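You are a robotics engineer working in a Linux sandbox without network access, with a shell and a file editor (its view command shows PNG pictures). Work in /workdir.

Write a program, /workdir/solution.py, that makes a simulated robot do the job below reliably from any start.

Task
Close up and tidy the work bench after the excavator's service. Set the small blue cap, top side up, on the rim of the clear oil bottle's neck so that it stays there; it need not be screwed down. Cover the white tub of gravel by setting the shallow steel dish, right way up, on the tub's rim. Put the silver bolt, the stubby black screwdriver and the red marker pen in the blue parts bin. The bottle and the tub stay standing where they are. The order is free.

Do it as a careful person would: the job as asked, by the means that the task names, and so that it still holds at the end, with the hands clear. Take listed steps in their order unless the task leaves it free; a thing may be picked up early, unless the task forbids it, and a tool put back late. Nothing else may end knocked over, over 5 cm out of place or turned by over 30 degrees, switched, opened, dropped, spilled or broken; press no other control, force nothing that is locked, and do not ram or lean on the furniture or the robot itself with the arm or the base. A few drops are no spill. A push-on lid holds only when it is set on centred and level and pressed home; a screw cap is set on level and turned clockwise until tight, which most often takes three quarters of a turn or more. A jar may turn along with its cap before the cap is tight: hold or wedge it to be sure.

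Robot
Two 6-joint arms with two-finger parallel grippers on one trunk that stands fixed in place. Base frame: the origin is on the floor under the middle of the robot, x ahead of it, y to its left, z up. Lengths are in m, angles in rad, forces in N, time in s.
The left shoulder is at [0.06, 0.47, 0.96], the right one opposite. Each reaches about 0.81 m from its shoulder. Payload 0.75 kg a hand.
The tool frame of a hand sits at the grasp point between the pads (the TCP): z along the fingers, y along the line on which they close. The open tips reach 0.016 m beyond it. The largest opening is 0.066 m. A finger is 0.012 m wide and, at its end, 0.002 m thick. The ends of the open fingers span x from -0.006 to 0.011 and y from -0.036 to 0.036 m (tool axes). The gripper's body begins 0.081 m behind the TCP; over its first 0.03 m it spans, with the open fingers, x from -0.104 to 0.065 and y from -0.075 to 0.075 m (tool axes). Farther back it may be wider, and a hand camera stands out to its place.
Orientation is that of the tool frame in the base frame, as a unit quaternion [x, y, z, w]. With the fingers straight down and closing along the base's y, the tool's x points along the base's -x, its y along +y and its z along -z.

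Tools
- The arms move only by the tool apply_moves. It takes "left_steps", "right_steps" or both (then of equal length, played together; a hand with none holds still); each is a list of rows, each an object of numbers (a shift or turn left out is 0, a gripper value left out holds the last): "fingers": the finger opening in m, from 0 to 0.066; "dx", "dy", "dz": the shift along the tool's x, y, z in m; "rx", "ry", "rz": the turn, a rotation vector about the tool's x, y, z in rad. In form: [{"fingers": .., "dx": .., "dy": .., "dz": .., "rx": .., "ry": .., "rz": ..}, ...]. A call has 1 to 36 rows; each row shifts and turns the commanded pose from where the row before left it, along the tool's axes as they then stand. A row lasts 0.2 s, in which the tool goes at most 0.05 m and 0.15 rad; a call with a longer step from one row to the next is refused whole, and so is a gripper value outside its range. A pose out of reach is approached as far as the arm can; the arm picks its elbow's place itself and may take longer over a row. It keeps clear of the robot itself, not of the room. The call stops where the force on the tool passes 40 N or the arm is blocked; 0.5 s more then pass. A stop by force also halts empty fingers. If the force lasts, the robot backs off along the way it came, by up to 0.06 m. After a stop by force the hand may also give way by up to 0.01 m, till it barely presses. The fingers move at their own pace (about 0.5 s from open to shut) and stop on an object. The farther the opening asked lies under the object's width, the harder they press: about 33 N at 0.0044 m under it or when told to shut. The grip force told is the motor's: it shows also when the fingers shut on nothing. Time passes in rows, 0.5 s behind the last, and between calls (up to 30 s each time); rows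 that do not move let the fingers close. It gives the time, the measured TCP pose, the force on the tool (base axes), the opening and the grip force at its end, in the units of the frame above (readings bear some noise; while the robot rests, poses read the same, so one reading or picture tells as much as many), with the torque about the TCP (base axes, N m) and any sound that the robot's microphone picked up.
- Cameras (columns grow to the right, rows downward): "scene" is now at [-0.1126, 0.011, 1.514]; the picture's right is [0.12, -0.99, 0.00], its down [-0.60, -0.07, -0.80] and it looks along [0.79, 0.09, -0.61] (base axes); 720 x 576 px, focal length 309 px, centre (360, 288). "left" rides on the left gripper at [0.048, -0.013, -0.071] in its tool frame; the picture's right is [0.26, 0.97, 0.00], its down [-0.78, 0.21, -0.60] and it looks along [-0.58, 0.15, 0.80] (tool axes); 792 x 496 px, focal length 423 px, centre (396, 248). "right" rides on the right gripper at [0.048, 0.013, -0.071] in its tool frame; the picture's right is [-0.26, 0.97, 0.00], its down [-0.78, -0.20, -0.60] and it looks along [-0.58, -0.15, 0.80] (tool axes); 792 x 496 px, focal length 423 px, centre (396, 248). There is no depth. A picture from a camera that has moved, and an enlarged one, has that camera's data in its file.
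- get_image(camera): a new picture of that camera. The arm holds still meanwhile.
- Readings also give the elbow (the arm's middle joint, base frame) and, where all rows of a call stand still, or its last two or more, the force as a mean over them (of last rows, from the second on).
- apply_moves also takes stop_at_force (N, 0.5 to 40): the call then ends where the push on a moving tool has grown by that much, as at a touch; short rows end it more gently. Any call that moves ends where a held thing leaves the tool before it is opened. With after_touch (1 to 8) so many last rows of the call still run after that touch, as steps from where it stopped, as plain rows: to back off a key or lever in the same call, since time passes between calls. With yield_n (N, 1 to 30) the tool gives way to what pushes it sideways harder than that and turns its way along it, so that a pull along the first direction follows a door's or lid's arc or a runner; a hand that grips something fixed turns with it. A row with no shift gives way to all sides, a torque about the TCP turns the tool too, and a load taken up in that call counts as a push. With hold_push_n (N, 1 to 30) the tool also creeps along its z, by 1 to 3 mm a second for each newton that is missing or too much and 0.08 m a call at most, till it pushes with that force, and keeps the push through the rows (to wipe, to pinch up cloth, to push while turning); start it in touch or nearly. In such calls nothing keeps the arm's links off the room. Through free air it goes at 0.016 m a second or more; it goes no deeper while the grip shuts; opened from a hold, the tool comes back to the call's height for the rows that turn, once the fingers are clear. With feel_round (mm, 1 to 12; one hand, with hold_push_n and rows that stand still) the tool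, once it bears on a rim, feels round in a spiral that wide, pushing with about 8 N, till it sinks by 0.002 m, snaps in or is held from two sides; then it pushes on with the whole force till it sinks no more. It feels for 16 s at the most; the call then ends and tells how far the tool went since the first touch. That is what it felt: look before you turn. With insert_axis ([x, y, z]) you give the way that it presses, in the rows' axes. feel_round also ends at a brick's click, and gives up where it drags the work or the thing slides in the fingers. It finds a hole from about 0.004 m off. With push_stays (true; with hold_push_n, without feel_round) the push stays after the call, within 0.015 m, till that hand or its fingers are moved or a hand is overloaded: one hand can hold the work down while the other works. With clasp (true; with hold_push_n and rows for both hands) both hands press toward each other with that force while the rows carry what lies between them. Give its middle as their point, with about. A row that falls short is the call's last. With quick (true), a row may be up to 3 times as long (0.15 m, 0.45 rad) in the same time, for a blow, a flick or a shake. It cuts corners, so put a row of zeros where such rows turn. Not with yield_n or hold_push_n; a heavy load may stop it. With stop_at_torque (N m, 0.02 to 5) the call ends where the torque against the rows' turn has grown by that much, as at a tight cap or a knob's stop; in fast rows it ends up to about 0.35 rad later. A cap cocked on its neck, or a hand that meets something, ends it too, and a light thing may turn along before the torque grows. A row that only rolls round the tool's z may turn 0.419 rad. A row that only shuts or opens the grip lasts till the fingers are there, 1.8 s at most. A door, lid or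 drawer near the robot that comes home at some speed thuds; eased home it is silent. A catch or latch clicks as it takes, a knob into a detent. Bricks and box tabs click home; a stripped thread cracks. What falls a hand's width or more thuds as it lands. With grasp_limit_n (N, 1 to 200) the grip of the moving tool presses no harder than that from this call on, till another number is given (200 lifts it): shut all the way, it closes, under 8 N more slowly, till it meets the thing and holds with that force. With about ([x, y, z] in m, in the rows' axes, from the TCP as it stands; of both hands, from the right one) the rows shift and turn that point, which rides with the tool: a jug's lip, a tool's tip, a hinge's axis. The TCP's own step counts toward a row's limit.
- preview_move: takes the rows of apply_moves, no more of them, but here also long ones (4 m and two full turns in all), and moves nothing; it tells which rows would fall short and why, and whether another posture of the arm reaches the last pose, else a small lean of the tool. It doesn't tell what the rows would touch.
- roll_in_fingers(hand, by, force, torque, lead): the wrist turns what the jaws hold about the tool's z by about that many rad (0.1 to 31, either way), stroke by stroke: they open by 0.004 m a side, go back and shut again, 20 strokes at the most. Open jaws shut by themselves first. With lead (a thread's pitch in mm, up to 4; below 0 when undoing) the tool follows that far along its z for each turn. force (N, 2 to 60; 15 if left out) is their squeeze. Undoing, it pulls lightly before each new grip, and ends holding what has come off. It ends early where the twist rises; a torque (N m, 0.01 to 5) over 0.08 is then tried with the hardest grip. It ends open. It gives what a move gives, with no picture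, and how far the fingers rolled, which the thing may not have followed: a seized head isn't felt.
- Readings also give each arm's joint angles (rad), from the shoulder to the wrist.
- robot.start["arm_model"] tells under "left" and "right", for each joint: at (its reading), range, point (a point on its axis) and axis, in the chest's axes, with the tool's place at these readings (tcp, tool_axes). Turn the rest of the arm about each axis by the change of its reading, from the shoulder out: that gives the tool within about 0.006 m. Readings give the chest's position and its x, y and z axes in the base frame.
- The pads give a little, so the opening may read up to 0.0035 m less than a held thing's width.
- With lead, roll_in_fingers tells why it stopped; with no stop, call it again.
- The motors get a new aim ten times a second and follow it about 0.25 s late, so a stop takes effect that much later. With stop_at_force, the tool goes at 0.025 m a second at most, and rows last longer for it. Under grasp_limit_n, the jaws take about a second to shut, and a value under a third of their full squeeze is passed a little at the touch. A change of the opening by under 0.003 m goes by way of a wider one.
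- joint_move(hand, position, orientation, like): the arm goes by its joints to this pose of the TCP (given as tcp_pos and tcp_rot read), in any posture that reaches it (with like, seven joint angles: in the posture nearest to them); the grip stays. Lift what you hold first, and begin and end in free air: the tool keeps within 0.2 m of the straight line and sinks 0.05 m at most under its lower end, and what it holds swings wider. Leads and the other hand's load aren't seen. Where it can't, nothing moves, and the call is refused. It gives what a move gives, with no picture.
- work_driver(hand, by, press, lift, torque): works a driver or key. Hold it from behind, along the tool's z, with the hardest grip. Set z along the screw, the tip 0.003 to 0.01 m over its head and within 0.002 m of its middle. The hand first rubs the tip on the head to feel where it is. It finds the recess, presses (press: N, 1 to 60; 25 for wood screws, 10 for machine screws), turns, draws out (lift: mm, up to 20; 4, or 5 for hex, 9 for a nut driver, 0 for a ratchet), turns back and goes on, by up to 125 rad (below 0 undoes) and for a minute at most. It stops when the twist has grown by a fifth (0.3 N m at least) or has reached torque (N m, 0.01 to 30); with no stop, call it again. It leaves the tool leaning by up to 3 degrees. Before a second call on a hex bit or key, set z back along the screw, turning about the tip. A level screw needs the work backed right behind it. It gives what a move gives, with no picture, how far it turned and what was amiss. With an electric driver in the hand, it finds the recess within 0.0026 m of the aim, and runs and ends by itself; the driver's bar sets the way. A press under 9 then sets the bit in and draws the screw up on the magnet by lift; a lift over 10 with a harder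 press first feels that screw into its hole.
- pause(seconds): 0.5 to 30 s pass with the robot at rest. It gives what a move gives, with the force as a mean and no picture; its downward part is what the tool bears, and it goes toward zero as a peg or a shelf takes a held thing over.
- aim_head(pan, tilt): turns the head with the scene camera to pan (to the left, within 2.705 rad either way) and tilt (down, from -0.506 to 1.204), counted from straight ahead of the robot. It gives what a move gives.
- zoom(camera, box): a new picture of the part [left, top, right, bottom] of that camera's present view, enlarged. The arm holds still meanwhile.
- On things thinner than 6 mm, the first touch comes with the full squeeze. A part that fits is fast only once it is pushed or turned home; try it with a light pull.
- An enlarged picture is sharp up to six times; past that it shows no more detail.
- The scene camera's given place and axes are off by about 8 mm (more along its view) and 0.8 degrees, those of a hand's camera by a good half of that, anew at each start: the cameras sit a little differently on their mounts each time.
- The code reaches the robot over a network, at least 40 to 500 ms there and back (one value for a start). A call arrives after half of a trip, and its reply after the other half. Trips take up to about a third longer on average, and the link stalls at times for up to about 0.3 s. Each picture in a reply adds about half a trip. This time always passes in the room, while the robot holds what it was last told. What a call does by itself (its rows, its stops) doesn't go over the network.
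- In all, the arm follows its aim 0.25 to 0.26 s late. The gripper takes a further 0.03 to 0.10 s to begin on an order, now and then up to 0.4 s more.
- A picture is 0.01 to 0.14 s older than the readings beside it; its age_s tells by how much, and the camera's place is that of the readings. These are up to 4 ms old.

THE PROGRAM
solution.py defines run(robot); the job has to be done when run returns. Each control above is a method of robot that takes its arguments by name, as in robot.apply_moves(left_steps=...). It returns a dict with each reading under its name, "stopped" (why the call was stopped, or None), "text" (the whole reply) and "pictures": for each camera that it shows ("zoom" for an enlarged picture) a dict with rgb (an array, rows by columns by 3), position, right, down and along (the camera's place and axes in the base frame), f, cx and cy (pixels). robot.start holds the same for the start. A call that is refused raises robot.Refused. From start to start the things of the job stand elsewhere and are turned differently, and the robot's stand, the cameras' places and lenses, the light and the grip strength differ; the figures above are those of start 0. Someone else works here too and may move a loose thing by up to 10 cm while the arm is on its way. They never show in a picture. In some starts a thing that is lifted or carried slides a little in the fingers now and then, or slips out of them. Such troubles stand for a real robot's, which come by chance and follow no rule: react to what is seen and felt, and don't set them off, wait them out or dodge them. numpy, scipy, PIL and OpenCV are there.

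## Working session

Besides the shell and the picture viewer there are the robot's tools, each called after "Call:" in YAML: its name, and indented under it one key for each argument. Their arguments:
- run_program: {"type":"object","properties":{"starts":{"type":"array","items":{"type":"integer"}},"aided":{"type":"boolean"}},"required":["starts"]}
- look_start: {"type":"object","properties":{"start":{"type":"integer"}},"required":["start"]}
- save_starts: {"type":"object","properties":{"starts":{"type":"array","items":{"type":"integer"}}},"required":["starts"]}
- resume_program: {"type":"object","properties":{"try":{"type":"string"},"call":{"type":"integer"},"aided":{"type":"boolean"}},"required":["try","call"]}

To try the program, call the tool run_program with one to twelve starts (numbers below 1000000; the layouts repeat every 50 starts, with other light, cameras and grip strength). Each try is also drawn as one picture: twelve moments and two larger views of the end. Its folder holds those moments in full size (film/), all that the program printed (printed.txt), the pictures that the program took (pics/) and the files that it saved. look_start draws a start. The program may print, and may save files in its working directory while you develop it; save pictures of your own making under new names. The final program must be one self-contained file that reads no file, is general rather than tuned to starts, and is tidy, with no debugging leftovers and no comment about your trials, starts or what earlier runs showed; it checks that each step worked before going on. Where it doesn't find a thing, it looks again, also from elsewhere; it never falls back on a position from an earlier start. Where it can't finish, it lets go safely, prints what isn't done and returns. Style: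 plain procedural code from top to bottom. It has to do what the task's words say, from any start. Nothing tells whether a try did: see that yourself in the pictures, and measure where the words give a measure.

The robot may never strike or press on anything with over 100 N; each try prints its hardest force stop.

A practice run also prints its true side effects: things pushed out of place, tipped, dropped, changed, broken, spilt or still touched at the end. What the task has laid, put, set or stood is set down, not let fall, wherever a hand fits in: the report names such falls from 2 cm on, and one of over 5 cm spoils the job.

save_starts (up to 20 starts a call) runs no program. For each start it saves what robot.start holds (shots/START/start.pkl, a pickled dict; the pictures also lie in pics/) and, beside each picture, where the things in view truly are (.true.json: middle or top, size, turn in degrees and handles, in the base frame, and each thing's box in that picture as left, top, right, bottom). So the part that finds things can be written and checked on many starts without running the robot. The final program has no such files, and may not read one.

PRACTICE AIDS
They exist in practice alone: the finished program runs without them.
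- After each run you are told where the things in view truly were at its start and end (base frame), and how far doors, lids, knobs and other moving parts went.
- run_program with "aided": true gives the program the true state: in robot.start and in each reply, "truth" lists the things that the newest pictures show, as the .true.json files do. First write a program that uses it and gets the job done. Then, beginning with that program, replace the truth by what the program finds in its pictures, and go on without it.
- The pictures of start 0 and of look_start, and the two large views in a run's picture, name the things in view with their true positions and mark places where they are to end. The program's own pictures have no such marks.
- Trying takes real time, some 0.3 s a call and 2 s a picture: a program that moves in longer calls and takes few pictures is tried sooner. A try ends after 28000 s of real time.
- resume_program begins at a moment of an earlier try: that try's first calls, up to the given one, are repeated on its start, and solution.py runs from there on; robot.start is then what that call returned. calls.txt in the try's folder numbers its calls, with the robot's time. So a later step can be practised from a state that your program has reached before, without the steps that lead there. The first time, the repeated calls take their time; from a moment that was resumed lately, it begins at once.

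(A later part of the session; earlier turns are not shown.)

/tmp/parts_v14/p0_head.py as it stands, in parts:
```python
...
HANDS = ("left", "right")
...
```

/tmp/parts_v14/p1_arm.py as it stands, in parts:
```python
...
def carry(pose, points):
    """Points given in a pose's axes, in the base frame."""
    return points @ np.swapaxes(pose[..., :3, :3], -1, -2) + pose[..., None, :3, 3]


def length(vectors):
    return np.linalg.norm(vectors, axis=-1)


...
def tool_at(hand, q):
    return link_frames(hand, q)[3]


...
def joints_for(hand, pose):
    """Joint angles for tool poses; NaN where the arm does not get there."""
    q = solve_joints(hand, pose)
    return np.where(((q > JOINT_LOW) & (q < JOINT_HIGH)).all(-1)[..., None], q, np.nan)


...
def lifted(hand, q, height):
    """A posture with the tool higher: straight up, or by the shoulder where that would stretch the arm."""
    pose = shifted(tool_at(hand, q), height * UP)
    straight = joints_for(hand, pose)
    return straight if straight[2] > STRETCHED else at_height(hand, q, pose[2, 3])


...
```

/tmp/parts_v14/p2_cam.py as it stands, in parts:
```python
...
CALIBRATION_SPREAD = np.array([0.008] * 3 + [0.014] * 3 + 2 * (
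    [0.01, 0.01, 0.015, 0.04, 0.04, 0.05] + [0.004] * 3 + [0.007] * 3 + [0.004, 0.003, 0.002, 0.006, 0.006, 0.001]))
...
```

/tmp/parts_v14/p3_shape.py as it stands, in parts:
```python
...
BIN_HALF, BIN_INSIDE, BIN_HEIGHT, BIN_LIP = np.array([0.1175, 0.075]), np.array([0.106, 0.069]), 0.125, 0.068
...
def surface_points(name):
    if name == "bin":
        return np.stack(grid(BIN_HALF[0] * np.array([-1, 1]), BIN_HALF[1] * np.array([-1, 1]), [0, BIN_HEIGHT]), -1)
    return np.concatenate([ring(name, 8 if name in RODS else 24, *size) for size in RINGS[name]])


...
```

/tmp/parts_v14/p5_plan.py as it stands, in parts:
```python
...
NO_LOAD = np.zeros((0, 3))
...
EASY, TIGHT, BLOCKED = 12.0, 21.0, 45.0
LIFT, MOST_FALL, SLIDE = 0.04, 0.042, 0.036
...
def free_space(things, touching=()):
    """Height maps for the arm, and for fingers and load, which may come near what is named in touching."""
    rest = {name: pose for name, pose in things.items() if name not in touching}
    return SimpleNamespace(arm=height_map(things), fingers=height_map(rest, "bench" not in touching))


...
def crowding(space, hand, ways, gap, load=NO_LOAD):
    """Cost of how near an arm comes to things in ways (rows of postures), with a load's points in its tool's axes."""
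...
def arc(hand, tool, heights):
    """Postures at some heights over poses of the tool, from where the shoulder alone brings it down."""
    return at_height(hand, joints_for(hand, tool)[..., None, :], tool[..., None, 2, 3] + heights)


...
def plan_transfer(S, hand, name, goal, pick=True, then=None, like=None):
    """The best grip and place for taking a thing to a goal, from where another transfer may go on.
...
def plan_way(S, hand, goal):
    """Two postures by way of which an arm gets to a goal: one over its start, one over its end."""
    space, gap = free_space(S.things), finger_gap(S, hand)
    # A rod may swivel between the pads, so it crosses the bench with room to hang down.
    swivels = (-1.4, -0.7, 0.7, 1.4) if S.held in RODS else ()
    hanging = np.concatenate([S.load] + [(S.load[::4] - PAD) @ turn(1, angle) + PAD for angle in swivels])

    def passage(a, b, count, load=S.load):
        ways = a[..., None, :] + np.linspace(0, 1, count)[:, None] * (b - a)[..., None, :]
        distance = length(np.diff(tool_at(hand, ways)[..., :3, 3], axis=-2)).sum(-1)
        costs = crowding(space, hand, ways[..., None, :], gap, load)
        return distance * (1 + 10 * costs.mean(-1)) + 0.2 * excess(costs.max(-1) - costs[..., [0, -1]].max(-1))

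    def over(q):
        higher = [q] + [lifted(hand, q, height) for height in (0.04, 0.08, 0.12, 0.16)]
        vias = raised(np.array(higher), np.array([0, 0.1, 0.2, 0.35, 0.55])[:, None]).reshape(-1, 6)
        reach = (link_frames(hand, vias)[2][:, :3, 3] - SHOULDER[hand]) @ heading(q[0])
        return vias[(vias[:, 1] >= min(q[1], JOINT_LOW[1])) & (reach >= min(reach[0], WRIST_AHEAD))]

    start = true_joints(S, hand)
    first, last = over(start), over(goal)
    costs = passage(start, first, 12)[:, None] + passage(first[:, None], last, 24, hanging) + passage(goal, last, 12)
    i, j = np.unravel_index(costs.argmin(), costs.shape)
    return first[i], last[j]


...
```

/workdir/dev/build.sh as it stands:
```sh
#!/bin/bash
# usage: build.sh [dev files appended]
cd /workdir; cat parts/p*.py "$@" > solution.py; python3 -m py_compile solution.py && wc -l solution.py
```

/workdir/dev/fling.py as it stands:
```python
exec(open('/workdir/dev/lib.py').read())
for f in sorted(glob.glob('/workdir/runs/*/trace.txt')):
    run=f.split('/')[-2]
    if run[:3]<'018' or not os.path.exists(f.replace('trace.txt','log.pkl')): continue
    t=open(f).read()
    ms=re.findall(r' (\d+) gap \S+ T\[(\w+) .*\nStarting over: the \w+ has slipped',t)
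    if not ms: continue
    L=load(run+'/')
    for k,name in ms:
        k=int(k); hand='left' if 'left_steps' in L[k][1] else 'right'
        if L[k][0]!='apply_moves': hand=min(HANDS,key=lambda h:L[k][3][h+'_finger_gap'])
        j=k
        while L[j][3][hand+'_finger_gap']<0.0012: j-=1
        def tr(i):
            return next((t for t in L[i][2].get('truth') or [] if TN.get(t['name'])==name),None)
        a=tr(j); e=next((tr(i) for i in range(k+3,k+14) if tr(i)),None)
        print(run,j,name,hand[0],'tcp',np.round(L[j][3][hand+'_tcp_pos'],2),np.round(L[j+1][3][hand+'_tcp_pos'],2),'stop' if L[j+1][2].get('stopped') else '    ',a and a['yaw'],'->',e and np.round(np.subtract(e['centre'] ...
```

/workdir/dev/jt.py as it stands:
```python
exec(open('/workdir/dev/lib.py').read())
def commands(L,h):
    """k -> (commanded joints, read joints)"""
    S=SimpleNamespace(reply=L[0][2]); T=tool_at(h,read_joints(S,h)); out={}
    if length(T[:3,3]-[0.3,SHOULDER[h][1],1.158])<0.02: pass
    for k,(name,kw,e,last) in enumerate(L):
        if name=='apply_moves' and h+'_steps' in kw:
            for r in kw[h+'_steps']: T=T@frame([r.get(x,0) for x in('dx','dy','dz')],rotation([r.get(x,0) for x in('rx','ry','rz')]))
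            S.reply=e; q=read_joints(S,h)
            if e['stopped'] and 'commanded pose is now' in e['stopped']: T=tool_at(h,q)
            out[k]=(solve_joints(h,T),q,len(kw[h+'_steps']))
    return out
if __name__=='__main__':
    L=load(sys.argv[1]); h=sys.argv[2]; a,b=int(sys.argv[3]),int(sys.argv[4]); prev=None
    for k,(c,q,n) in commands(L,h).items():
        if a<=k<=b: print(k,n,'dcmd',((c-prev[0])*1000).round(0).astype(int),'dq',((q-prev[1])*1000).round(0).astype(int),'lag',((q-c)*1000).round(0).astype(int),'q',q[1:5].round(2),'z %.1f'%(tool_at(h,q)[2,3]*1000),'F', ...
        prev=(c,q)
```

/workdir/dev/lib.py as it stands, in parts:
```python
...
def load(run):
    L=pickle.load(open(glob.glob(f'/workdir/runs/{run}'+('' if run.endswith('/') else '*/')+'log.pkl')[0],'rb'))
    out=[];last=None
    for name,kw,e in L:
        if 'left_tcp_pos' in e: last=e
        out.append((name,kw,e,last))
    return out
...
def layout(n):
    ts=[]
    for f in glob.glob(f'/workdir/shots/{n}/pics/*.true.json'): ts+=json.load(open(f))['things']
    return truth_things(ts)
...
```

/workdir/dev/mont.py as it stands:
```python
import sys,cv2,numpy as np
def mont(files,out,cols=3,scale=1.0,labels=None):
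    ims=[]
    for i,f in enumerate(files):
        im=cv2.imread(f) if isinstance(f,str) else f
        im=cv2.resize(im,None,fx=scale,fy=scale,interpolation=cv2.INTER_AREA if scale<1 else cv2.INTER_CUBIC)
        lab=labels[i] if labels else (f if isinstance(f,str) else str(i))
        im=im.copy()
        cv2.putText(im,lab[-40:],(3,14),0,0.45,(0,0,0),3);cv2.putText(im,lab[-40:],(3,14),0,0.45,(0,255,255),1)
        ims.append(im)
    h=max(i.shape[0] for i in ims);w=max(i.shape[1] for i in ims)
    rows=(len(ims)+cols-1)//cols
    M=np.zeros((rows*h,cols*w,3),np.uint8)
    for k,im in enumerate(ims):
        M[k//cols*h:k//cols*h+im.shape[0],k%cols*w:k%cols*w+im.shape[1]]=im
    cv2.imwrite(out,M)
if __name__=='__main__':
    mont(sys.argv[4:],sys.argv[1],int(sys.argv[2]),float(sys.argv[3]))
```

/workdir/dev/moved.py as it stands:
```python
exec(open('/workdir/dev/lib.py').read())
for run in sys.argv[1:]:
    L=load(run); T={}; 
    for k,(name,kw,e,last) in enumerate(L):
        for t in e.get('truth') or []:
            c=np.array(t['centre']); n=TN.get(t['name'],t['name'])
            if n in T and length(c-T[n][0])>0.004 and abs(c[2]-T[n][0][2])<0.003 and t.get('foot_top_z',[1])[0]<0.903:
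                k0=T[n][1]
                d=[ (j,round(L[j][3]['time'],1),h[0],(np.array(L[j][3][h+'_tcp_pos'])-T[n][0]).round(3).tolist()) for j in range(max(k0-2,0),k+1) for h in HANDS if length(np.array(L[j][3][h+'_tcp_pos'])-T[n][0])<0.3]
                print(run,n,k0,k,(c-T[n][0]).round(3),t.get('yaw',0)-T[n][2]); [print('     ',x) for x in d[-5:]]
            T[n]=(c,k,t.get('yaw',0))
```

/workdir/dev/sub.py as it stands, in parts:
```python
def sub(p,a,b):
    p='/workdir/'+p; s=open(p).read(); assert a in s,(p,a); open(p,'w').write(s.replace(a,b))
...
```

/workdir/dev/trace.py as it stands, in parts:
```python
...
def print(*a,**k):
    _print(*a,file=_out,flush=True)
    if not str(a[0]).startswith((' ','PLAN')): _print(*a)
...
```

View /workdir/view/m.png

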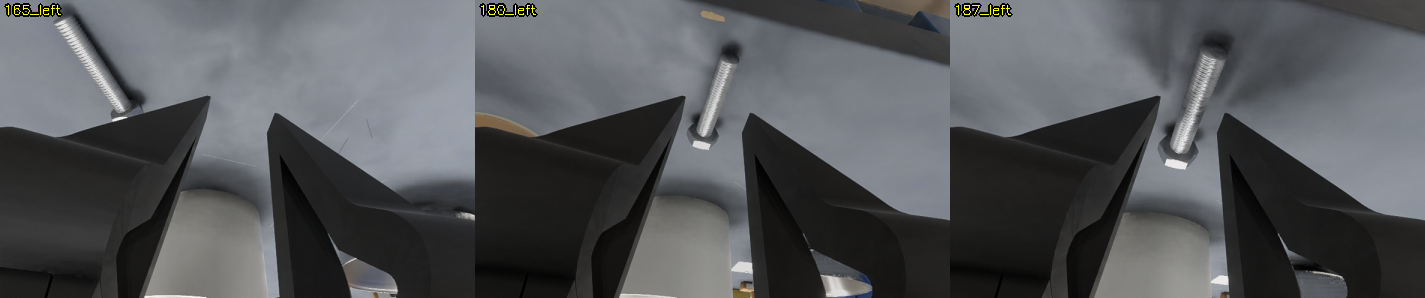

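```bash
cd /workdir && cat runs/044_start246/pics/187_left.json | head -c 600; echo; timeout 500 python3 dev/fling.py; cat dev/resume.py; grep -n "bench" parts/p2_cam.py
```

```text
{"position": [0.327, -0.0218, 0.981], "right": [-0.1284, 0.9889, -0.0757], "down": [0.6001, 0.1383, 0.788], "along": [0.7896, 0.0558, -0.6111], "f": 423.4, "cx": 396.0, "cy": 248.0, "age_s": 0.046}
028_start117 57 marker l tcp [0.41 0.38 0.96] [0.41 0.38 1.08]      106.0 -> [-0.02 -0.07 -0.17]
028_start117 146 screwdriver l tcp [0.38 0.09 0.96] [0.37 0.1  1.06] stop -84.0 -> [ 0.11 -0.02 -0.15]
028_start117 174 screwdriver l tcp [0.45 0.09 1.08] [0.46 0.09 1.08] stop 14.0 -> [ 0.11 -0.02 -0.17]
028_start117 409 screwdriver l tcp [0.54 0.07 0.92] [0.54 0.07 0.97]      14.0 -> [ 0.03 -0.04 -0.05]
028_start118 59 marker l tcp [0.33 0.59 0.96] [0.33 0.58 1.06] stop -141.0 -> [ 0.01  0.01 -0.15]
028_start121 66 marker l tcp [0.58 0.41 0.92] [0.58 0.41 0.96]      56.0 -> [-0.01 -0.01 -0.05]
029_start131 152 bolt l tcp [0.4  0.06 0.96] [0.39 0.06 1.04] stop 159.0 -> [-0.06  0.03 -0.14]
030_start134 108 screwdriver l tcp [0.37 0.15 0.92] [0.37 0.15 0.96]      -116.0 -> [-0.01 -0.   -0.05]
031_start202 191 marker l tcp [0.38 0.31 0.92] [0.38 0.31 0.96]      -107.0 -> [-0.    0.01 -0.05]
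031_start202 312 bolt l tcp [ 0.41 -0.13  0.92] [ 0.41 -0.13  0.97]      132.0 -> [-0.04 -0.02 -0.06]
031_start252 285 bolt l tcp [ 0.41 -0.13  0.97] [ 0.4  -0.13  1.08] stop 129.0 -> [-0.04 -0.04 -0.17]
031_start302 307 bolt l tcp [ 0.4  -0.13  0.92] [ 0.41 -0.13  0.97]      130.0 -> [ 0.02  0.04 -0.06]
033_start173 104 screwdriver l tcp [0.45 0.15 0.96] [0.44 0.15 1.09] stop 173.0 -> [ 0.03 -0.01 -0.17]
037_start93 206 dish l tcp [0.58 0.11 0.96] [0.57 0.12 1.05] stop -23.0 -> [ 0.03 -0.03 -0.13]
038_start142 58 marker l tcp [0.3  0.41 0.92] [0.3  0.41 0.96]      -122.0 -> [-0.01 -0.01 -0.05]
038_start142 135 screwdriver l tcp [ 0.32 -0.07  0.97] [ 0.31 -0.05  1.09] stop 145.0 -> [ 0.07 -0.01 -0.18]
038_start144 184 bolt l tcp [0.41 0.14 0.92] [0.41 0.14 0.96]      -17.0 -> [-0.   -0.04 -0.05]
038_start189 146 bolt l tcp [0.5  0.04 0.92] [0.5  0.04 0.96]      117.0 -> [-0.01  0.   -0.06]
038_start196 58 marker l tcp [0.48 0.48 0.96] [0.45 0.48 1.14] stop -1.0 -> [ 0.07 -0.01 -0.23]
040_start192 156 bolt l tcp [ 0.32 -0.13  1.01] [0.41 0.14 1.12] stop 156.0 -> [-0.03 -0.07 -0.21]
040_start195 152 bolt l tcp [0.31 0.09 0.96] [0.31 0.09 0.96] stop -92.0 -> [ 0.01 -0.02 -0.05]
040_start199 163 bolt l tcp [ 0.33 -0.09  0.96] [ 0.33 -0.09  1.03]      109.0 -> [ 0.57 -0.23 -1.02]
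042_start221 156 bolt l tcp [ 0.41 -0.02  0.97] [ 0.4  -0.01  1.07]      19.0 -> [-0.04  0.04 -0.17]
_run2=run
def run(robot):
    if 'left' not in robot.start.get('pictures',{}) or 'right' not in robot.start['pictures'] or 'left_tcp_pos' not in robot.start:
        r=robot.pause(seconds=0.5); r['pictures']={h:robot.get_image(camera=h)['pictures'][h] for h in HANDS}
        robot.start.update(r)
    _run2(robot)
53:    """Enlarged scene pictures, by default of the whole bench, joined into one."""
119:    """A shot redrawn on the bench's plane, with far things at the top."""
156:def bench_grain(view):
157:    """The mottling of the bare bench top in a view, and where the bench is bare."""
179:    """From the scene picture: the bench's mottling, which hand pictures are matched to, its extent and what is bare."""
181:    grain, bare = (on_map(view, values) for values in bench_grain(view))
184:    bench = cv2.fillConvexPoly(np.zeros(MAP_SHAPE, np.uint8), cv2.convexHull(cv2.findNonZero(top.astype(np.uint8))), 1)
185:    bench = morph(bench, cv2.MORPH_DILATE, 15)
186:    S.map = SimpleNamespace(grain=grain, bare=bare, bench=bench, corner=MAP_CORNER, camera=view.camera)
195:    """Patches of bench that a hand's view shares with the map: cells in the map, here and there."""
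197:    grain, bare = bench_grain(view)
222:    """Pixels of a hand's shot and of the scene picture that show the same spots of the bench."""
```

```bash
cd /workdir && for r in 243 247; do ls runs/044_start$r/pics | grep -v json | sort -n | sed 's/.png//' | tr '\n' ' ' | sed 's/_zoom/z/g; s/_left/L/g; s/_right/R/g; s/_scene/S/g' | sed -E 's/([0-9]+z) ([0-9]+z ){7}/[\1] /g'; echo; done; grep -l "start43\|start93\|start143\|start193" -r /dev/null; for d in runs/*_start{43,93,143,193,47,97,147,197}; do echo $d $(grep -c "STOP" $d/trace.txt 2>/dev/null) $(cat $d/printed.txt | grep -v "^ " | head -3 | cut -c1-100); done; cat dev/stops.py | head -20
```

```text
000L 000R 000S [004z] 014L 017L 019L 022L 025L 030R 032R 035R 038R 041R [043z] 056L 066L 076z 079z 095L [098z] 110L 119L 131z 133z 151L [153z] 166L 173L 183z 188z 207L [210z] 222L 229L 236L 240L 241z 255L [257z] 269R 276R 283R 286R 287z 298R 305R 311R 318R 327R 341R 345R 357R 365R 380R [383z] 392R [394z] 
000L 000R 000S [004z] 014L 017L 019L 022L 025L 029R 031R 034R 037R 040R [042z] 055L 064L 075z 080z 100L [102z] 115L 121L 131z 135z 152L [155z] 167L 176L 185z 188z 204L [208z] 219R 231R 243R [253z] 261R 265R 266z 283R [286z] 298R 303R 309R 312R [313z] 325z 326R 329R 330z 349R [352z] 363R 371R 377R 381R 382z 389R 397R 411R [413z] 
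runs/035_start43 All done.
runs/037_start93 0 Starting over: the dish has slipped out of the fingers. All done.
runs/038_start143 0 Starting over: the marker is not where it was. Starting over: the fingers do not get down round the marker. Starting over: the fingers do not get down round the marker.
runs/039_start143 0 Left for later: the tub is nowhere to be seen. Left for later: the tub is nowhere to be seen. Left for later: the tub is nowhere to be seen.
runs/040_start143 0 All done.
runs/040_start193 0 All done.
runs/035_start47 Starting over: something holds the right arm up. Left for later: something holds the right arm up. All done.
runs/036_start47 time: 359.4 left_tcp_pos: [0.2957, 0.4759, 1.1895] left_tcp_rot: [0.016, 0.999, 0.034, 0.0]
runs/037_start97 0 All done.
runs/037_start147 0 Starting over: the bolt is not where it was. Left for later: the marker is nowhere to be seen. Left for later: the marker is nowhere to be seen.
runs/038_start197 0 Starting over: the dish is not where it was. All done.
exec(open('/workdir/dev/jt.py').read().split("if __name__")[0])
rows=[]
for d in sorted(glob.glob('/workdir/runs/01[3-9]_*/log.pkl')):
    run=d.split('/')[-2]+'/'
    L=load(run)
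    for h in HANDS:
        prev=None
        for k,(c,q,n) in commands(L,h).items():
            if prev is not None:
                st=L[k][2]['stopped']
                kw=L[k][1][h+'_steps']
                T=tool_at(h,prev[0])
                for r in kw: T=T@frame([r.get(x,0) for x in('dx','dy','dz')],rotation([r.get(x,0) for x in('rx','ry','rz')]))
                want=solve_joints(h,T)
                rows.append((run,k,h,bool(st and 'force' in st),prev[1],want-prev[0],q,np.array(L[k][2][h+'_ft_force']),prev[1]-prev[0],L[k][2][h+'_finger_gap']))
            prev=(c,q)
pickle.dump(rows,open('/tmp/stops.pkl','wb'))
for r in rows:
    if r[3] and not r[0].startswith(('015_start27','015_start29')): print(r[0],r[1],r[2],'q',r[4][1:5].round(2),'d',(r[5]*1000).round(0).astype(int),'lag',(r[8]*1000).round().astype(int)[1:3],'qend',r[6][1:3].round(2),r[7],r[9])
```

View /workdir/runs/044_start243/film.png

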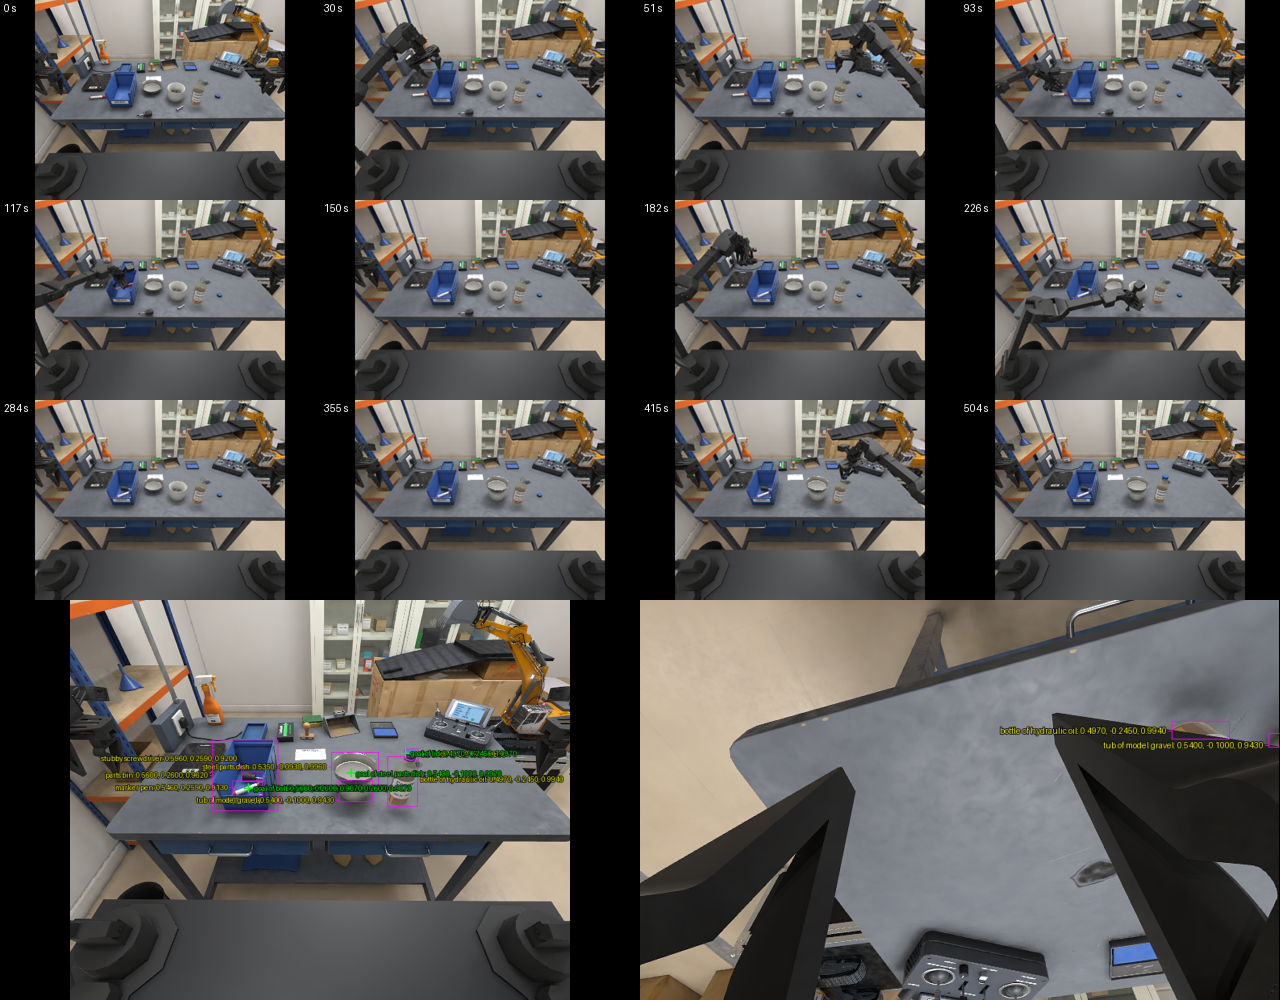

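```bash
cd /workdir && python3 - <<'E'
import sys,json,cv2; sys.path.insert(0,'dev')
from mont import mont
d='runs/044_start243/pics/'
fs=['286_right','298_right','305_right','311_right','318_right','327_right','341_right','345_right','357_right','365_right','380_right','392_right']
mont([d+f+'.png' for f in fs],'view/m.png',4,0.45,fs)
for f in fs: j=json.load(open(d+f+'.json')); print(f,j['position'],j['along'])
E
awk '$4!="zoom"' runs/044_start243/calls.txt | sed -n '195,310p' | awk '{printf "%s:%s%s ", $1,$2,($4=="get_image"?"*":"")}'
```

```text
286_right [0.4031, -0.2607, 1.1958] [0.773, 0.2579, -0.5796]
298_right [0.4173, -0.2544, 1.1667] [0.7324, 0.2316, -0.6403]
305_right [0.4184, -0.2532, 1.1654] [0.7321, 0.2343, -0.6397]
311_right [0.4179, -0.2538, 1.1653] [0.7279, 0.2309, -0.6457]
318_right [0.4189, -0.2539, 1.1645] [0.7319, 0.2284, -0.6419]
327_right [0.4204, -0.2532, 1.162] [0.7302, 0.2296, -0.6435]
341_right [0.4192, -0.2533, 1.163] [0.7306, 0.2313, -0.6424]
345_right [0.4194, -0.2531, 1.1621] [0.7262, 0.2328, -0.6469]
357_right [0.4192, -0.2537, 1.1656] [0.7383, 0.234, -0.6326]
365_right [0.4199, -0.2532, 1.1637] [0.7369, 0.2333, -0.6346]
380_right [0.4017, -0.279, 1.213] [0.7373, 0.2083, -0.6427]
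392_right [0.4136, -0.2881, 1.2094] [0.6407, 0.1105, -0.7597]
250:384.4 251:384.6* 253:387.4 254:388.7 255:389.8 256:390.9 257:392.0 258:393.1 259:394.2 260:395.4 261:396.5 262:396.7* 263:398.0 264:399.1 265:400.2 266:401.3 267:402.4 268:403.5 269:403.7* 270:405.0 271:406.1 272:407.2 273:408.3 274:409.4 275:409.6* 276:410.9 277:412.1 278:413.2 279:414.3 280:415.4 281:415.6* 282:416.9 283:418.0 284:419.1 285:420.2 286:421.3 287:422.6 288:423.9 289:425.1 290:425.3* 291:427.0 292:428.5 293:429.6 294:430.8 295:431.9 296:433.0 297:434.1 298:435.2 299:436.3 300:437.4 301:438.5 302:439.6 303:439.8* 304:441.2 305:442.3 306:443.4 307:443.6* 308:445.3 309:446.8 310:448.1 311:449.4 312:450.7 313:451.8 314:452.9 315:454.1 316:455.2 317:456.3 318:457.4 319:457.6* 320:458.9 321:460.0 322:461.1 323:462.2 324:463.3 325:464.4 326:464.6* 327:465.9 328:467.0 329:468.1 330:469.2 331:470.3 332:471.4 333:472.5 334:473.6 335:474.8 336:475.9 337:477.8 338:479.5 339:481.3 340:483.6 341:483.8* 342:487.7 351:497.2 352:497.4* 353:501.6 
```

View /workdir/view/m.png

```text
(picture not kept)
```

```bash
cd /workdir && python3 - <<'E'
import sys,json,cv2,glob,os,numpy as np; sys.path.insert(0,'dev')
from mont import mont
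d='runs/044_start243/pics/'
ims=[];labs=[]
for f in sorted(glob.glob(d+'*zoom.json'),key=lambda f:int(os.path.basename(f).split('_')[0])):
    j=json.load(open(f)); p=np.array([0.484,-0.21,0.96])-j['position']
    u=j['cx']+j['f']*p@j['right']/(p@j['along']); v=j['cy']+j['f']*p@j['down']/(p@j['along'])
    if 0<u<720 and 0<v<576:
        im=cv2.imread(f[:-4]+'png'); M=np.float32([[1,0,130-u],[0,1,150-v]])
        ims.append(cv2.warpAffine(im,M,(260,280))); labs.append(os.path.basename(f)[:-5])
for f in ('166_left','173_left','236_left','240_left'):
    ims.append(cv2.resize(cv2.imread(d+f+'.png'),(260,163),interpolation=cv2.INTER_AREA)); labs.append(f)
    j=json.load(open(d+f+'.json')); print(f,j['position'],j['along'])
mont(ims,'view/m.png',5,1,labs)
E
```

```text
166_left [0.3396, -0.0359, 0.9797] [0.7095, -0.6717, -0.2129]
173_left [0.3606, -0.0654, 0.9486] [0.7317, -0.6476, -0.2132]
236_left [0.5344, 0.1365, 1.0358] [0.4763, -0.3023, -0.8257]
240_left [0.5318, 0.012, 1.1391] [0.1087, -0.4588, -0.8819]
```

View /workdir/view/m.png

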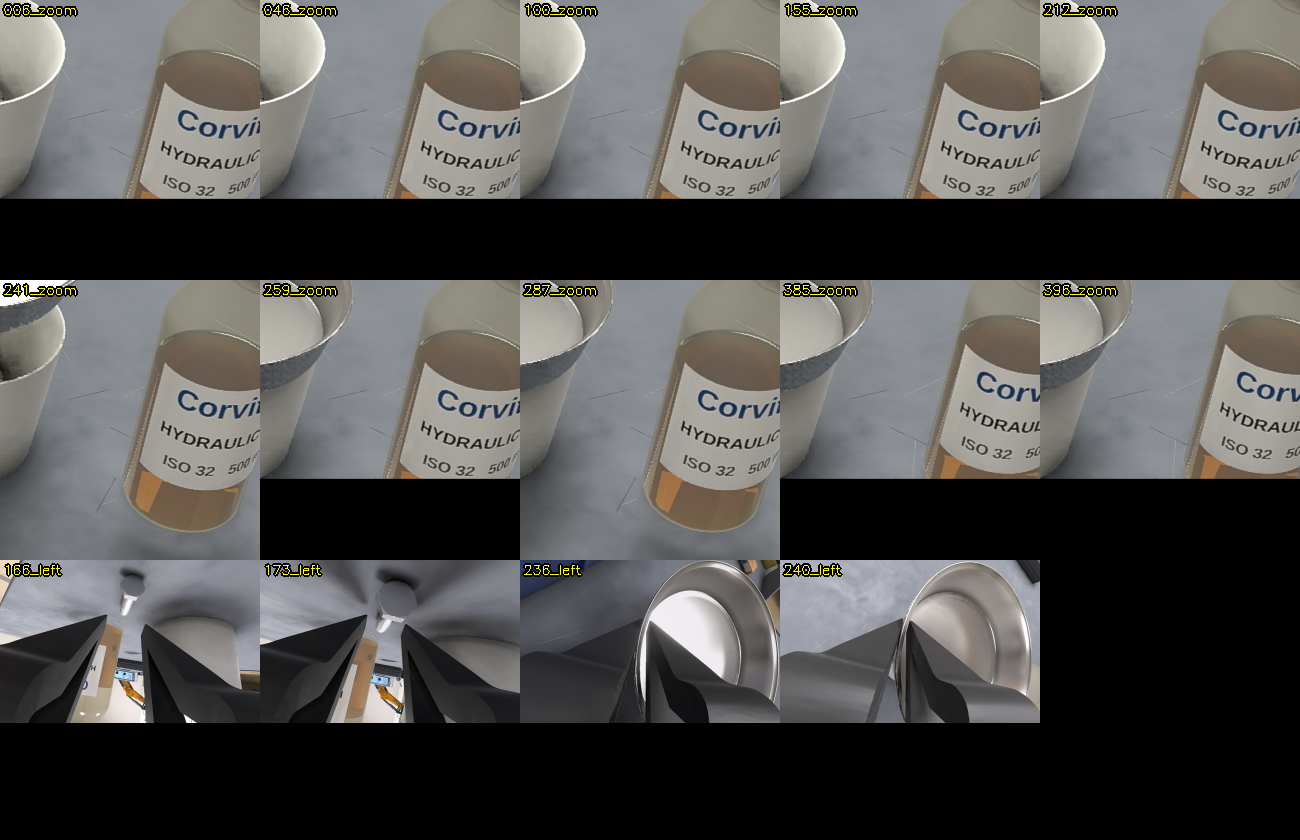

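```bash
cd /workdir && cat > /tmp/probe.py <<'E'
def run(robot):
    def show(tag, r):
        t = robot.get_image(camera="scene")
        print(tag, r.get("right_tcp_pos"), r.get("right_ft_force"), r.get("right_finger_gap"), r.get("stopped"),
              [(x["name"][:6], x["centre"], x["tilt"], x["yaw"]) for x in t["truth"] if x["name"][:3] in ("lid", "bot")])
    show("start", robot.start)
    show("open", robot.apply_moves(right_steps=[{"fingers": 0.052}, {"dx": 0}, {"dx": 0}]))
    show("wait", robot.pause(seconds=1))
    show("wait", robot.pause(seconds=3))
E
cp /tmp/probe.py solution.py; cat dev/capdrift.py | head -20; grep -h "bottle" dev/moved.py | head
```

```text
exec(open('/workdir/dev/lib.py').read())
import sys
for d in sorted(glob.glob('/workdir/runs/%s*/log.pkl'%sys.argv[1])):
    run=d.split('/')[-2]+'/'; L=load(run)
    f=d[:-7]+'trace.txt'; f=f if os.path.exists(f) else d[:-7]+'printed.txt'
    lines=[l.split() for l in open(f).read().split('\n')]; S=SimpleNamespace(calibration=pickle.load(open(d[:-7]+'cal.pkl','rb')))
    n=0
    for a,b,c in zip(lines,lines[1:],lines[2:]):
        if len(b)>4 and b[1]=='aim' and c[1:3]==['lower','left'] and 'T[bottle' in c:
            k0,k1=int(b[0]),int(c[0]); P=[]; h='right'
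            for j in range(k0,k1+1):
                S.reply=L[j][3]; T=true_tool(S,h); p=carry(T,np.array([[0.008,0,0.015]]))[0]
                if not P: b0=bearing(h,p)
                P.append(p@turn(2,b0))
            P=(np.array(P)-P[0])*1000; n+=1
            if n<4: print('%-12s'%run[:-1],'ok  ' if float(c[3])<2.5 else 'FAIL',' '.join(b[2:]).replace('above',''),'|',' '.join('%.1f,%.1f,%.0f'%tuple(p) for p in P[1:8]))
```

Call:
resume_program:
  try: "044_start243"
  call: 336
  aided: true

```text
start 243: the program ran to its end; ended at 484 s after 7 calls; force stops 3, the hardest at 40 N; side effects: oil bottle/cap is still touched; picture: runs/045_start243/film.png
truly, at the start (base frame, m): lid middle [0.54, -0.4, 0.908], turned -90.0 degrees; bottle of hydraulic oil middle [0.484, -0.23, 0.994], turned -81.0 degrees; steel parts dish middle [0.626, 0.068, 0.921], turned -17.0 degrees; tub of model gravel middle [0.54, -0.1, 0.943], turned -90.0 degrees; marker pen middle [0.538, 0.43, 0.909], turned -82.0 degrees; parts bin middle [0.56, 0.26, 0.962], turned -90.0 degrees; stubby screwdriver middle [0.374, 0.104, 0.916], turned 98.0 degrees; bolt middle [0.427, -0.119, 0.909], turned -53.0 degrees; kitchen scale tare button middle [0.634, 0.455, 0.919], slid to -0.0 (shut 0.0, open 0.002)
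truly, at the end (base frame, m): lid middle [0.492, -0.236, 1.087], turned -75.0 degrees; bottle of hydraulic oil middle [0.493, -0.238, 0.995], turned -85.0 degrees; steel parts dish middle [0.535, -0.093, 0.996], turned -73.0 degrees; tub of model gravel middle [0.54, -0.1, 0.943], turned -90.0 degrees; marker pen middle [0.546, 0.259, 0.913], turned -57.0 degrees; parts bin middle [0.56, 0.26, 0.962], turned -90.0 degrees; stubby screwdriver middle [0.596, 0.259, 0.92], turned -92.0 degrees; right bench drawer middle [0.518, -0.27, 0.789], slid to 0.0 (shut 0.0, open 0.34); kitchen scale tare button middle [0.634, 0.455, 0.919], slid to -0.0 (shut 0.0, open 0.002)
truly, parts that move: kitchen scale tare button slides from 0 (shut) to 2 (open) mm: -0 at the start, -0 to -0 on the way, -0 at the end; left bench drawer slides from 0 (shut) to 340 (open) mm: 0 at the start, 0 to 0 on the way, 0 at the end; right bench drawer slides from 0 (shut) to 340 (open) mm: 0 at the start, 0 to 0 on the way, 0 at the end; oil flow dial turns from -120 (shut) to 120 (open) degrees: 0 at the start, 0 to 0 on the way, 0 at the end; transmitter power switch slides from -12 (shut) to 0 (open) mm: -0 at the start, -0 to -0 on the way, -0 at the end; right stick sideways turns from 0 (shut) to 25 (open) degrees: -0 at the start, -0 to -0 on the way, -0 at the end; right stick turns from 0 (shut) to 25 (open) degrees: 0 at the start, 0 to 0 on the way, 0 at the end; right track lever turns from 0 (shut) to 25 (open) degrees: 0 at the start, 0 to 0 on the way, 0 at the end
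start [0.4853, -0.2315, 1.0958] [-10.1, -5.8, -4.7] 0.0321 None [('lid', [0.486, -0.228, 1.087], 1, -70.0), ('bottle', [0.487, -0.229, 0.994], 1, -80.0)]
open [0.485, -0.2319, 1.0958] [-10.1, -5.7, -7.7] 0.0522 None [('lid', [0.492, -0.236, 1.087], 2, -75.0), ('bottle', [0.493, -0.238, 0.995], 1, -85.0)]
wait [0.485, -0.2318, 1.0959] [-9.1, -5.3, -7.2] 0.0522 None [('lid', [0.492, -0.236, 1.087], 2, -75.0), ('bottle', [0.493, -0.238, 0.995], 1, -85.0)]
wait [0.485, -0.2316, 1.0959] [-5.7, -4.3, -5.1] 0.0522 None [('lid', [0.492, -0.236, 1.087], 2, -75.0), ('bottle', [0.493, -0.238, 0.995], 2, -85.0)]
```

```bash
cd /workdir && dev/build.sh
```

```text
1895 solution.py
```

```bash
cd /workdir && python3 - <<'E'
import cv2
im=cv2.imread('runs/045_start243/film.png'); cv2.imwrite('view/m.png',cv2.resize(im[-400:,640:],None,fx=1.8,fy=1.8,interpolation=cv2.INTER_CUBIC))
E
cat > dev/release.py <<'E'
exec(open('/workdir/dev/lib.py').read())
rows=[]
for d in sorted(glob.glob('/workdir/runs/0[234]*/log.pkl')):
    run=d.split('/')[-2]+'/'
    if run[:3]<'028': continue
    L=load(run); P=[]; b=None
    for n,kw,e,last in L:
        b=next((t for t in e.get('truth') or [] if t['name'].startswith('bottle')),b); P.append(b)
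    for k in range(1,len(L)-3):
        g0,g1=L[k-1][3]['right_finger_gap'],L[k][3]['right_finger_gap']
        if 0.028<g0<0.036 and abs(g1-0.052)<0.002 and L[k][3]['right_tcp_pos'][2]>1.05:
            c=lambda i:np.array(P[i]['centre'])
            rows.append((1000*length(c(-1)-c(k-1)),1000*length(c(k)-c(k-1)),1000*length(c(-1)-c(5)),g0,L[k-1][3]['right_gripper_force'],run))
print(len(rows),np.percentile([r[3] for r in rows],[0,10,50,90,100]),np.percentile([r[4] for r in rows],[0,10,50,90,100]))
for r in sorted(rows)[::-1][:8]: print('%.0f %.0f %.0f %.4f %.0f %s'%r)
E
python3 dev/release.py; grep -n '"cap"\|"bottle"\|"neck"' parts/p3_shape.py
```

```text
131 [0.0317 0.032  0.0324 0.0327 0.0329] [20.  21.9 31.8 33.2 33.7]
3 3 6 0.0327 28 031_start200/
3 3 4 0.0325 28 040_start192/
3 3 3 0.0325 30 041_start250/
3 3 4 0.0326 21 033_start174/
2 2 4 0.0320 22 028_start118/
2 2 4 0.0323 33 034_start177/
2 2 3 0.0324 33 041_start232/
2 2 1 0.0325 33 031_start203/
4:GOALS = {"marker": "bin", "screwdriver": "bin", "bolt": "bin", "dish": "tub", "cap": "bottle"}
9:    "cap": [(0, 0.017), (0.016, 0.017)],
10:    "bottle": [(0, 0.034), (0.125, 0.034), (0.165, 0.018), (0.188, 0.015)],
11:    "neck": [(-0.017, 0.017), (0, 0.015)],
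20:SEAT_Z = {"bench": BENCH_Z, "bin": BENCH_Z + 0.004, "tub": BENCH_Z + 0.075, "bottle": BENCH_Z + 0.179}
24:    "cap": [(0, 0, 0, 0, 0.017, 0.016)],
25:    "bottle": [(0, 0, 0, 0, 0.04, 0.15), (0, 0, 0, 0, 0.026, 0.19)],
```

View /workdir/view/m.png

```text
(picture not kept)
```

```bash
cd /workdir && cat parts/p*.py | diff - solution.py && python3 - <<'E'
import sys,json,cv2; sys.path.insert(0,'dev')
from mont import mont
d='runs/044_start247/pics/'
fs=['219_right','231_right','243_right','261_right','265_right','266_zoom','283_right','298_right','309_right','312_right','329_right','349_right']
mont([cv2.resize(cv2.imread(d+f+'.png'),(792,496)) for f in fs],'view/m.png',4,0.42,fs)
for f in fs: j=json.load(open(d+f+'.json')); print(f,j['position'],j['along'])
E
awk '$4!="zoom" && $1>175 && $1<262' runs/044_start247/calls.txt | awk '{printf "%s:%s%s ", $1,$2,($4=="get_image"?"*":"")}'; grep -h "PLAN.*dish" runs/037_start97/trace.txt runs/037_start147/trace.txt runs/038_start197/trace.txt | cut -c1-200
```

```text
219_right [0.4889, -0.0633, 0.9657] [0.5055, 0.8591, -0.0789]
231_right [0.5101, -0.0307, 0.9411] [0.5073, 0.8594, -0.0641]
243_right [0.5112, -0.0313, 0.9479] [0.5071, 0.8607, -0.0453]
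261_right [0.2449, -0.457, 1.2626] [0.578, -0.154, -0.8014]
265_right [0.3756, -0.1832, 1.069] [0.7467, 0.6401, -0.1809]
266_zoom [-0.1174, 0.0001, 1.503] [0.7181, 0.0008, -0.696]
283_right [0.3671, -0.1993, 1.1766] [0.7315, 0.3598, -0.5791]
298_right [0.4064, -0.2215, 1.1301] [0.2334, 0.5633, -0.7926]
309_right [0.4198, -0.2108, 1.125] [0.1837, 0.5141, -0.8379]
312_right [0.3883, -0.1962, 1.1096] [0.5559, 0.5445, -0.6281]
329_right [0.3902, -0.19, 1.1094] [0.5627, 0.5435, -0.6228]
349_right [0.4131, -0.2424, 1.1959] [0.3888, 0.6073, -0.6928]
176:285.9 177:287.1 186:293.4 187:297.3 188:299.5 189:299.7* 190:301.4 191:303.0 192:304.2 193:305.7 194:307.2 195:309.6 196:311.0 197:312.3 198:313.5 199:314.6 200:314.8* 201:316.2 202:317.3 203:318.5 204:319.6 205:320.8 206:322.5 207:324.4 208:326.2 209:327.5 210:329.1 211:329.4* 212:332.7 213:334.7 214:336.3 215:338.2 216:339.8 217:342.1 218:346.0 219:347.4 228:351.7* 229:355.8 230:358.2 231:358.4* 233:360.2 234:361.4 235:362.5 236:363.6 237:364.8 238:365.9 239:367.3 240:368.6 241:369.9 242:371.5 243:373.4 244:375.6 245:377.6 246:378.7 247:380.3 248:380.5* 249:384.8 250:385.9 259:392.9 260:396.8 261:398.4 PLAN 183 dish right tub 11.3 [ 0.38 -0.47 -0.85  0.91  0.    0.    0.   -0.55  0.    0.    0.    0.  ] T[dish 0.622 0.017 0.921 yaw -179 tilt 0 @183]
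PLAN 198 dish right tub 11.7 [ 0.38 -0.22 -0.85 -0.18  0.    0.    0.   -0.55  0.    0.    0.    0.  ] T[dish 0.622 0.017 0.921 yaw -179 tilt 0 @198]
PLAN 187 dish right tub 12.9 [ 0.38 -0.57 -0.85  0.96  0.    0.    0.   -0.55  0.    0.    0.    0.  ] T[dish 0.622 0.017 0.921 yaw -179 tilt 0 @187]
PLAN 187 dish right tub 12.9 [ 0.38 -0.57 -0.85  0.96  0.    0.    0.   -0.55  0.    0.    0.    0.  ] T[dish 0.622 0.017 0.921 yaw -179 tilt 0 @187]
PLAN 203 dish right tub 1.0 [ 0.57 -0.62 -0.34 -0.72  0.    0.    0.   -0.51  0.    0.    0.    0.  ] T[dish 0.527 0.027 0.921 yaw -179 tilt 0 @203]
```

View /workdir/view/m.png

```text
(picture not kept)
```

```bash
cd /workdir && nproc && cat dev/plan_all.py | head -20 && python3 - <<'E'
exec(open('/workdir/dev/sub.py').read())
sub('parts/p5_plan.py','''    first, last = over(start), over(goal)
''','''    first, last = over(start), over(goal)
    if S.held == "bolt":
        # A bolt that falls bounces far, so where there is room it leaves the bench's edge as it rises.
        first = np.r_[first, over(start + 0.3 * (goal - start))]
''')
E
cat > dev/waytest.py <<'E'
import os; os.environ['OMP_NUM_THREADS']=os.environ['OPENBLAS_NUM_THREADS']='1'
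exec(open('/workdir/dev/lib.py').read())
from multiprocessing import Pool
def one(n):
    T=layout(n)
    if not all(k in T for k in ('bolt','bin','cap')): return None
    edge=T['cap'][0,3]-0.23
    for k in ('marker','screwdriver'): T.pop(k,None)
    S=SimpleNamespace(things=T,sources={'bolt':T['bolt']},failures={h:[] for h in HANDS},calibration=np.zeros(len(CALIBRATION_SPREAD)),held=None,load=NO_LOAD,laid={})
    p=plan_transfer(S,'left','bolt','bin')
    if p.cost>BLOCKED: return None
    q=lifted('left',joints_for('left',T['bolt']@p.grip),LIFT); tool=tool_at('left',q); del T['bolt']
    S.reply={'left_tcp_pos':tool[:3,3],'left_tcp_rot':Rotation.from_matrix(tool[:3,:3]).as_quat(),'left_finger_gap':0.008}
    S.load=carry(np.linalg.inv(p.hold),surface_points('bolt')); goal=arc('left',p.target@p.hold,BIN_HEIGHT+0.015)[0]; out=[n,tool[0,3]-edge]
    space=free_space(T,('bench',))
    for held in ('marker','bolt'):
        S.held=held; a,b=plan_way(S,'left',goal); P=tool_at('left',a)[:3,3]
        way=np.r_[np.linspace(q,a,30),np.linspace(a,b,60)]
        out+=[P[0]-edge,P[2]-0.9,crowding(space,'left',way[:,None],0.008,S.load).max()]
    return out
R=np.array([r for r in Pool(4).map(one,range(50)) if r])
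for r in R[np.argsort(R[:,1])]: print('%2d edge %.2f | old %.2f h %.2f crowd %.1f | new %.2f h %.2f crowd %.1f'%tuple(r))
E
time timeout 400 python3 dev/waytest.py
```

```text
2
exec(open('/workdir/dev/lib.py').read())
import time
def clearance(S,plan,T,gap):
    """smallest distance of gripper points from the bin's walls"""
    pts=np.r_[GRIPPER,CAMERA_BODY+MOUNT[plan.hand][:3,3],np.concatenate([finger_points(FINGER_EDGES,s,gap) for s in(-1,1)]),carry(np.linalg.inv(plan.hold),surface_points(plan.name))]
    p=carry(T,pts); B=S.things['bin']
    return min(np.hypot(excess(beside(pr,B,p[:,:2])),excess(p[:,2]-B[2,3]-pr[5])).min() for pr in PRISMS['bin'])
names=sys.argv[2].split(',') if len(sys.argv)>2 else list(GOALS)
for n in eval(sys.argv[1]):
    things=layout(n)
    if len(things)<8: print(n,'missing',set(TN.values())-set(things)); 
    S=SimpleNamespace(things=things,detours=dict.fromkeys(GOALS,0),sources=dict(things),failures={h:[] for h in HANDS})
    cam=camera_of(pickle.load(open(f'/workdir/shots/{n}/start.pkl','rb'))['pictures']['scene'])
    X=cell_points(SimpleNamespace(corner=MAP_CORNER),np.stack(np.meshgrid(np.arange(MAP_SHAPE[1]),np.arange(MAP_SHAPE[0])),-1))
    bench=(X[...,0]>min(T[0,3] for T in things.values())-0.03)&(np.abs(X[...,1])<0.6)
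    S.map=SimpleNamespace(camera=cam,bare=bench,bench=bench)
    B=things['bin']; out='%2d bin %.2f %.2f %4d r %.2f|'%(n,B[0,3],B[1,3],np.degrees(yaw_of(B)),length(B[:2,3]-SHOULDER['left'][:2]))
    for name in names:
        if name not in things or GOALS[name] not in things: continue
        p=choose_transfer(S,name); first=p
24 edge 0.06 | old 0.05 h 0.19 crowd 0.0 | new 0.11 h 0.19 crowd 0.0
 6 edge 0.06 | old 0.06 h 0.15 crowd 0.0 | new 0.12 h 0.22 crowd 0.0
17 edge 0.06 | old 0.06 h 0.13 crowd 0.0 | new 0.15 h 0.16 crowd 0.0
25 edge 0.07 | old 0.06 h 0.14 crowd 0.0 | new 0.12 h 0.18 crowd 0.0
35 edge 0.08 | old 0.08 h 0.10 crowd 0.0 | new 0.13 h 0.14 crowd 0.0
13 edge 0.08 | old 0.07 h 0.19 crowd 0.0 | new 0.12 h 0.21 crowd 0.0
 2 edge 0.09 | old 0.09 h 0.12 crowd 0.0 | new 0.18 h 0.21 crowd 0.0
23 edge 0.09 | old 0.09 h 0.14 crowd 0.0 | new 0.15 h 0.17 crowd 0.0
28 edge 0.09 | old 0.09 h 0.13 crowd 0.0 | new 0.17 h 0.17 crowd 0.0
26 edge 0.09 | old 0.09 h 0.22 crowd 0.0 | new 0.13 h 0.21 crowd 0.0
21 edge 0.10 | old 0.09 h 0.14 crowd 0.0 | new 0.15 h 0.19 crowd 0.0
 4 edge 0.10 | old 0.10 h 0.11 crowd 0.0 | new 0.13 h 0.16 crowd 0.0
29 edge 0.10 | old 0.10 h 0.12 crowd 0.0 | new 0.15 h 0.17 crowd 0.0
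 3 edge 0.10 | old 0.10 h 0.14 crowd 0.0 | new 0.14 h 0.19 crowd 0.0
 9 edge 0.11 | old 0.10 h 0.13 crowd 0.0 | new 0.19 h 0.16 crowd 0.0
 0 edge 0.11 | old 0.10 h 0.17 crowd 0.0 | new 0.13 h 0.19 crowd 0.0
30 edge 0.11 | old 0.11 h 0.14 crowd 0.0 | new 0.16 h 0.18 crowd 0.0
15 edge 0.11 | old 0.10 h 0.21 crowd 0.0 | new 0.13 h 0.21 crowd 0.0
11 edge 0.11 | old 0.11 h 0.12 crowd 0.0 | new 0.16 h 0.18 crowd 0.0
34 edge 0.12 | old 0.12 h 0.14 crowd 0.0 | new 0.18 h 0.18 crowd 0.0
32 edge 0.12 | old 0.12 h 0.12 crowd 0.0 | new 0.16 h 0.18 crowd 0.0
 7 edge 0.12 | old 0.12 h 0.10 crowd 0.0 | new 0.17 h 0.12 crowd 0.0
10 edge 0.13 | old 0.13 h 0.10 crowd 0.0 | new 0.22 h 0.17 crowd 0.0
14 edge 0.13 | old 0.13 h 0.14 crowd 0.0 | new 0.13 h 0.14 crowd 0.0
33 edge 0.13 | old 0.13 h 0.16 crowd 0.0 | new 0.19 h 0.24 crowd 0.0
31 edge 0.14 | old 0.14 h 0.14 crowd 0.0 | new 0.17 h 0.18 crowd 0.0
12 edge 0.15 | old 0.14 h 0.20 crowd 0.0 | new 0.18 h 0.20 crowd 0.0
36 edge 0.15 | old 0.15 h 0.14 crowd 0.0 | new 0.19 h 0.19 crowd 0.0
16 edge 0.15 | old 0.15 h 0.17 crowd 0.0 | new 0.18 h 0.20 crowd 0.0
 1 edge 0.15 | old 0.15 h 0.10 crowd 0.0 | new 0.18 h 0.15 crowd 0.0
38 edge 0.16 | old 0.15 h 0.18 crowd 0.0 | new 0.21 h 0.19 crowd 0.0
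 5 edge 0.16 | old 0.16 h 0.12 crowd 0.0 | new 0.19 h 0.17 crowd 0.0
27 edge 0.16 | old 0.15 h 0.18 crowd 0.0 | new 0.17 h 0.21 crowd 0.0
22 edge 0.17 | old 0.16 h 0.19 crowd 0.0 | new 0.17 h 0.21 crowd 0.1
37 edge 0.17 | old 0.17 h 0.18 crowd 1.5 | new 0.17 h 0.18 crowd 1.5
 8 edge 0.18 | old 0.17 h 0.18 crowd 0.0 | new 0.21 h 0.18 crowd 0.0
20 edge 0.18 | old 0.18 h 0.14 crowd 0.0 | new 0.22 h 0.18 crowd 0.0
18 edge 0.18 | old 0.17 h 0.18 crowd 0.0 | new 0.22 h 0.18 crowd 0.0
39 edge 0.19 | old 0.19 h 0.18 crowd 0.0 | new 0.17 h 0.26 crowd 0.5
19 edge 0.20 | old 0.19 h 0.19 crowd 16.0 | new 0.19 h 0.19 crowd 16.0
real	2m6.301s
user	2m57.525s
sys	0m57.980s
```

```bash
cd /workdir && dev/build.sh && diff solution.py dev/solution_v14.py; awk 'length>120' solution.py; cp solution.py dev/solution_v15.py
```

```text
1898 solution.py
1477,1479d1476
<     if S.held == "bolt":
<         # A bolt that falls bounces far, so where there is room it leaves the bench's edge as it rises.
<         first = np.r_[first, over(start + 0.3 * (goal - start))]
```

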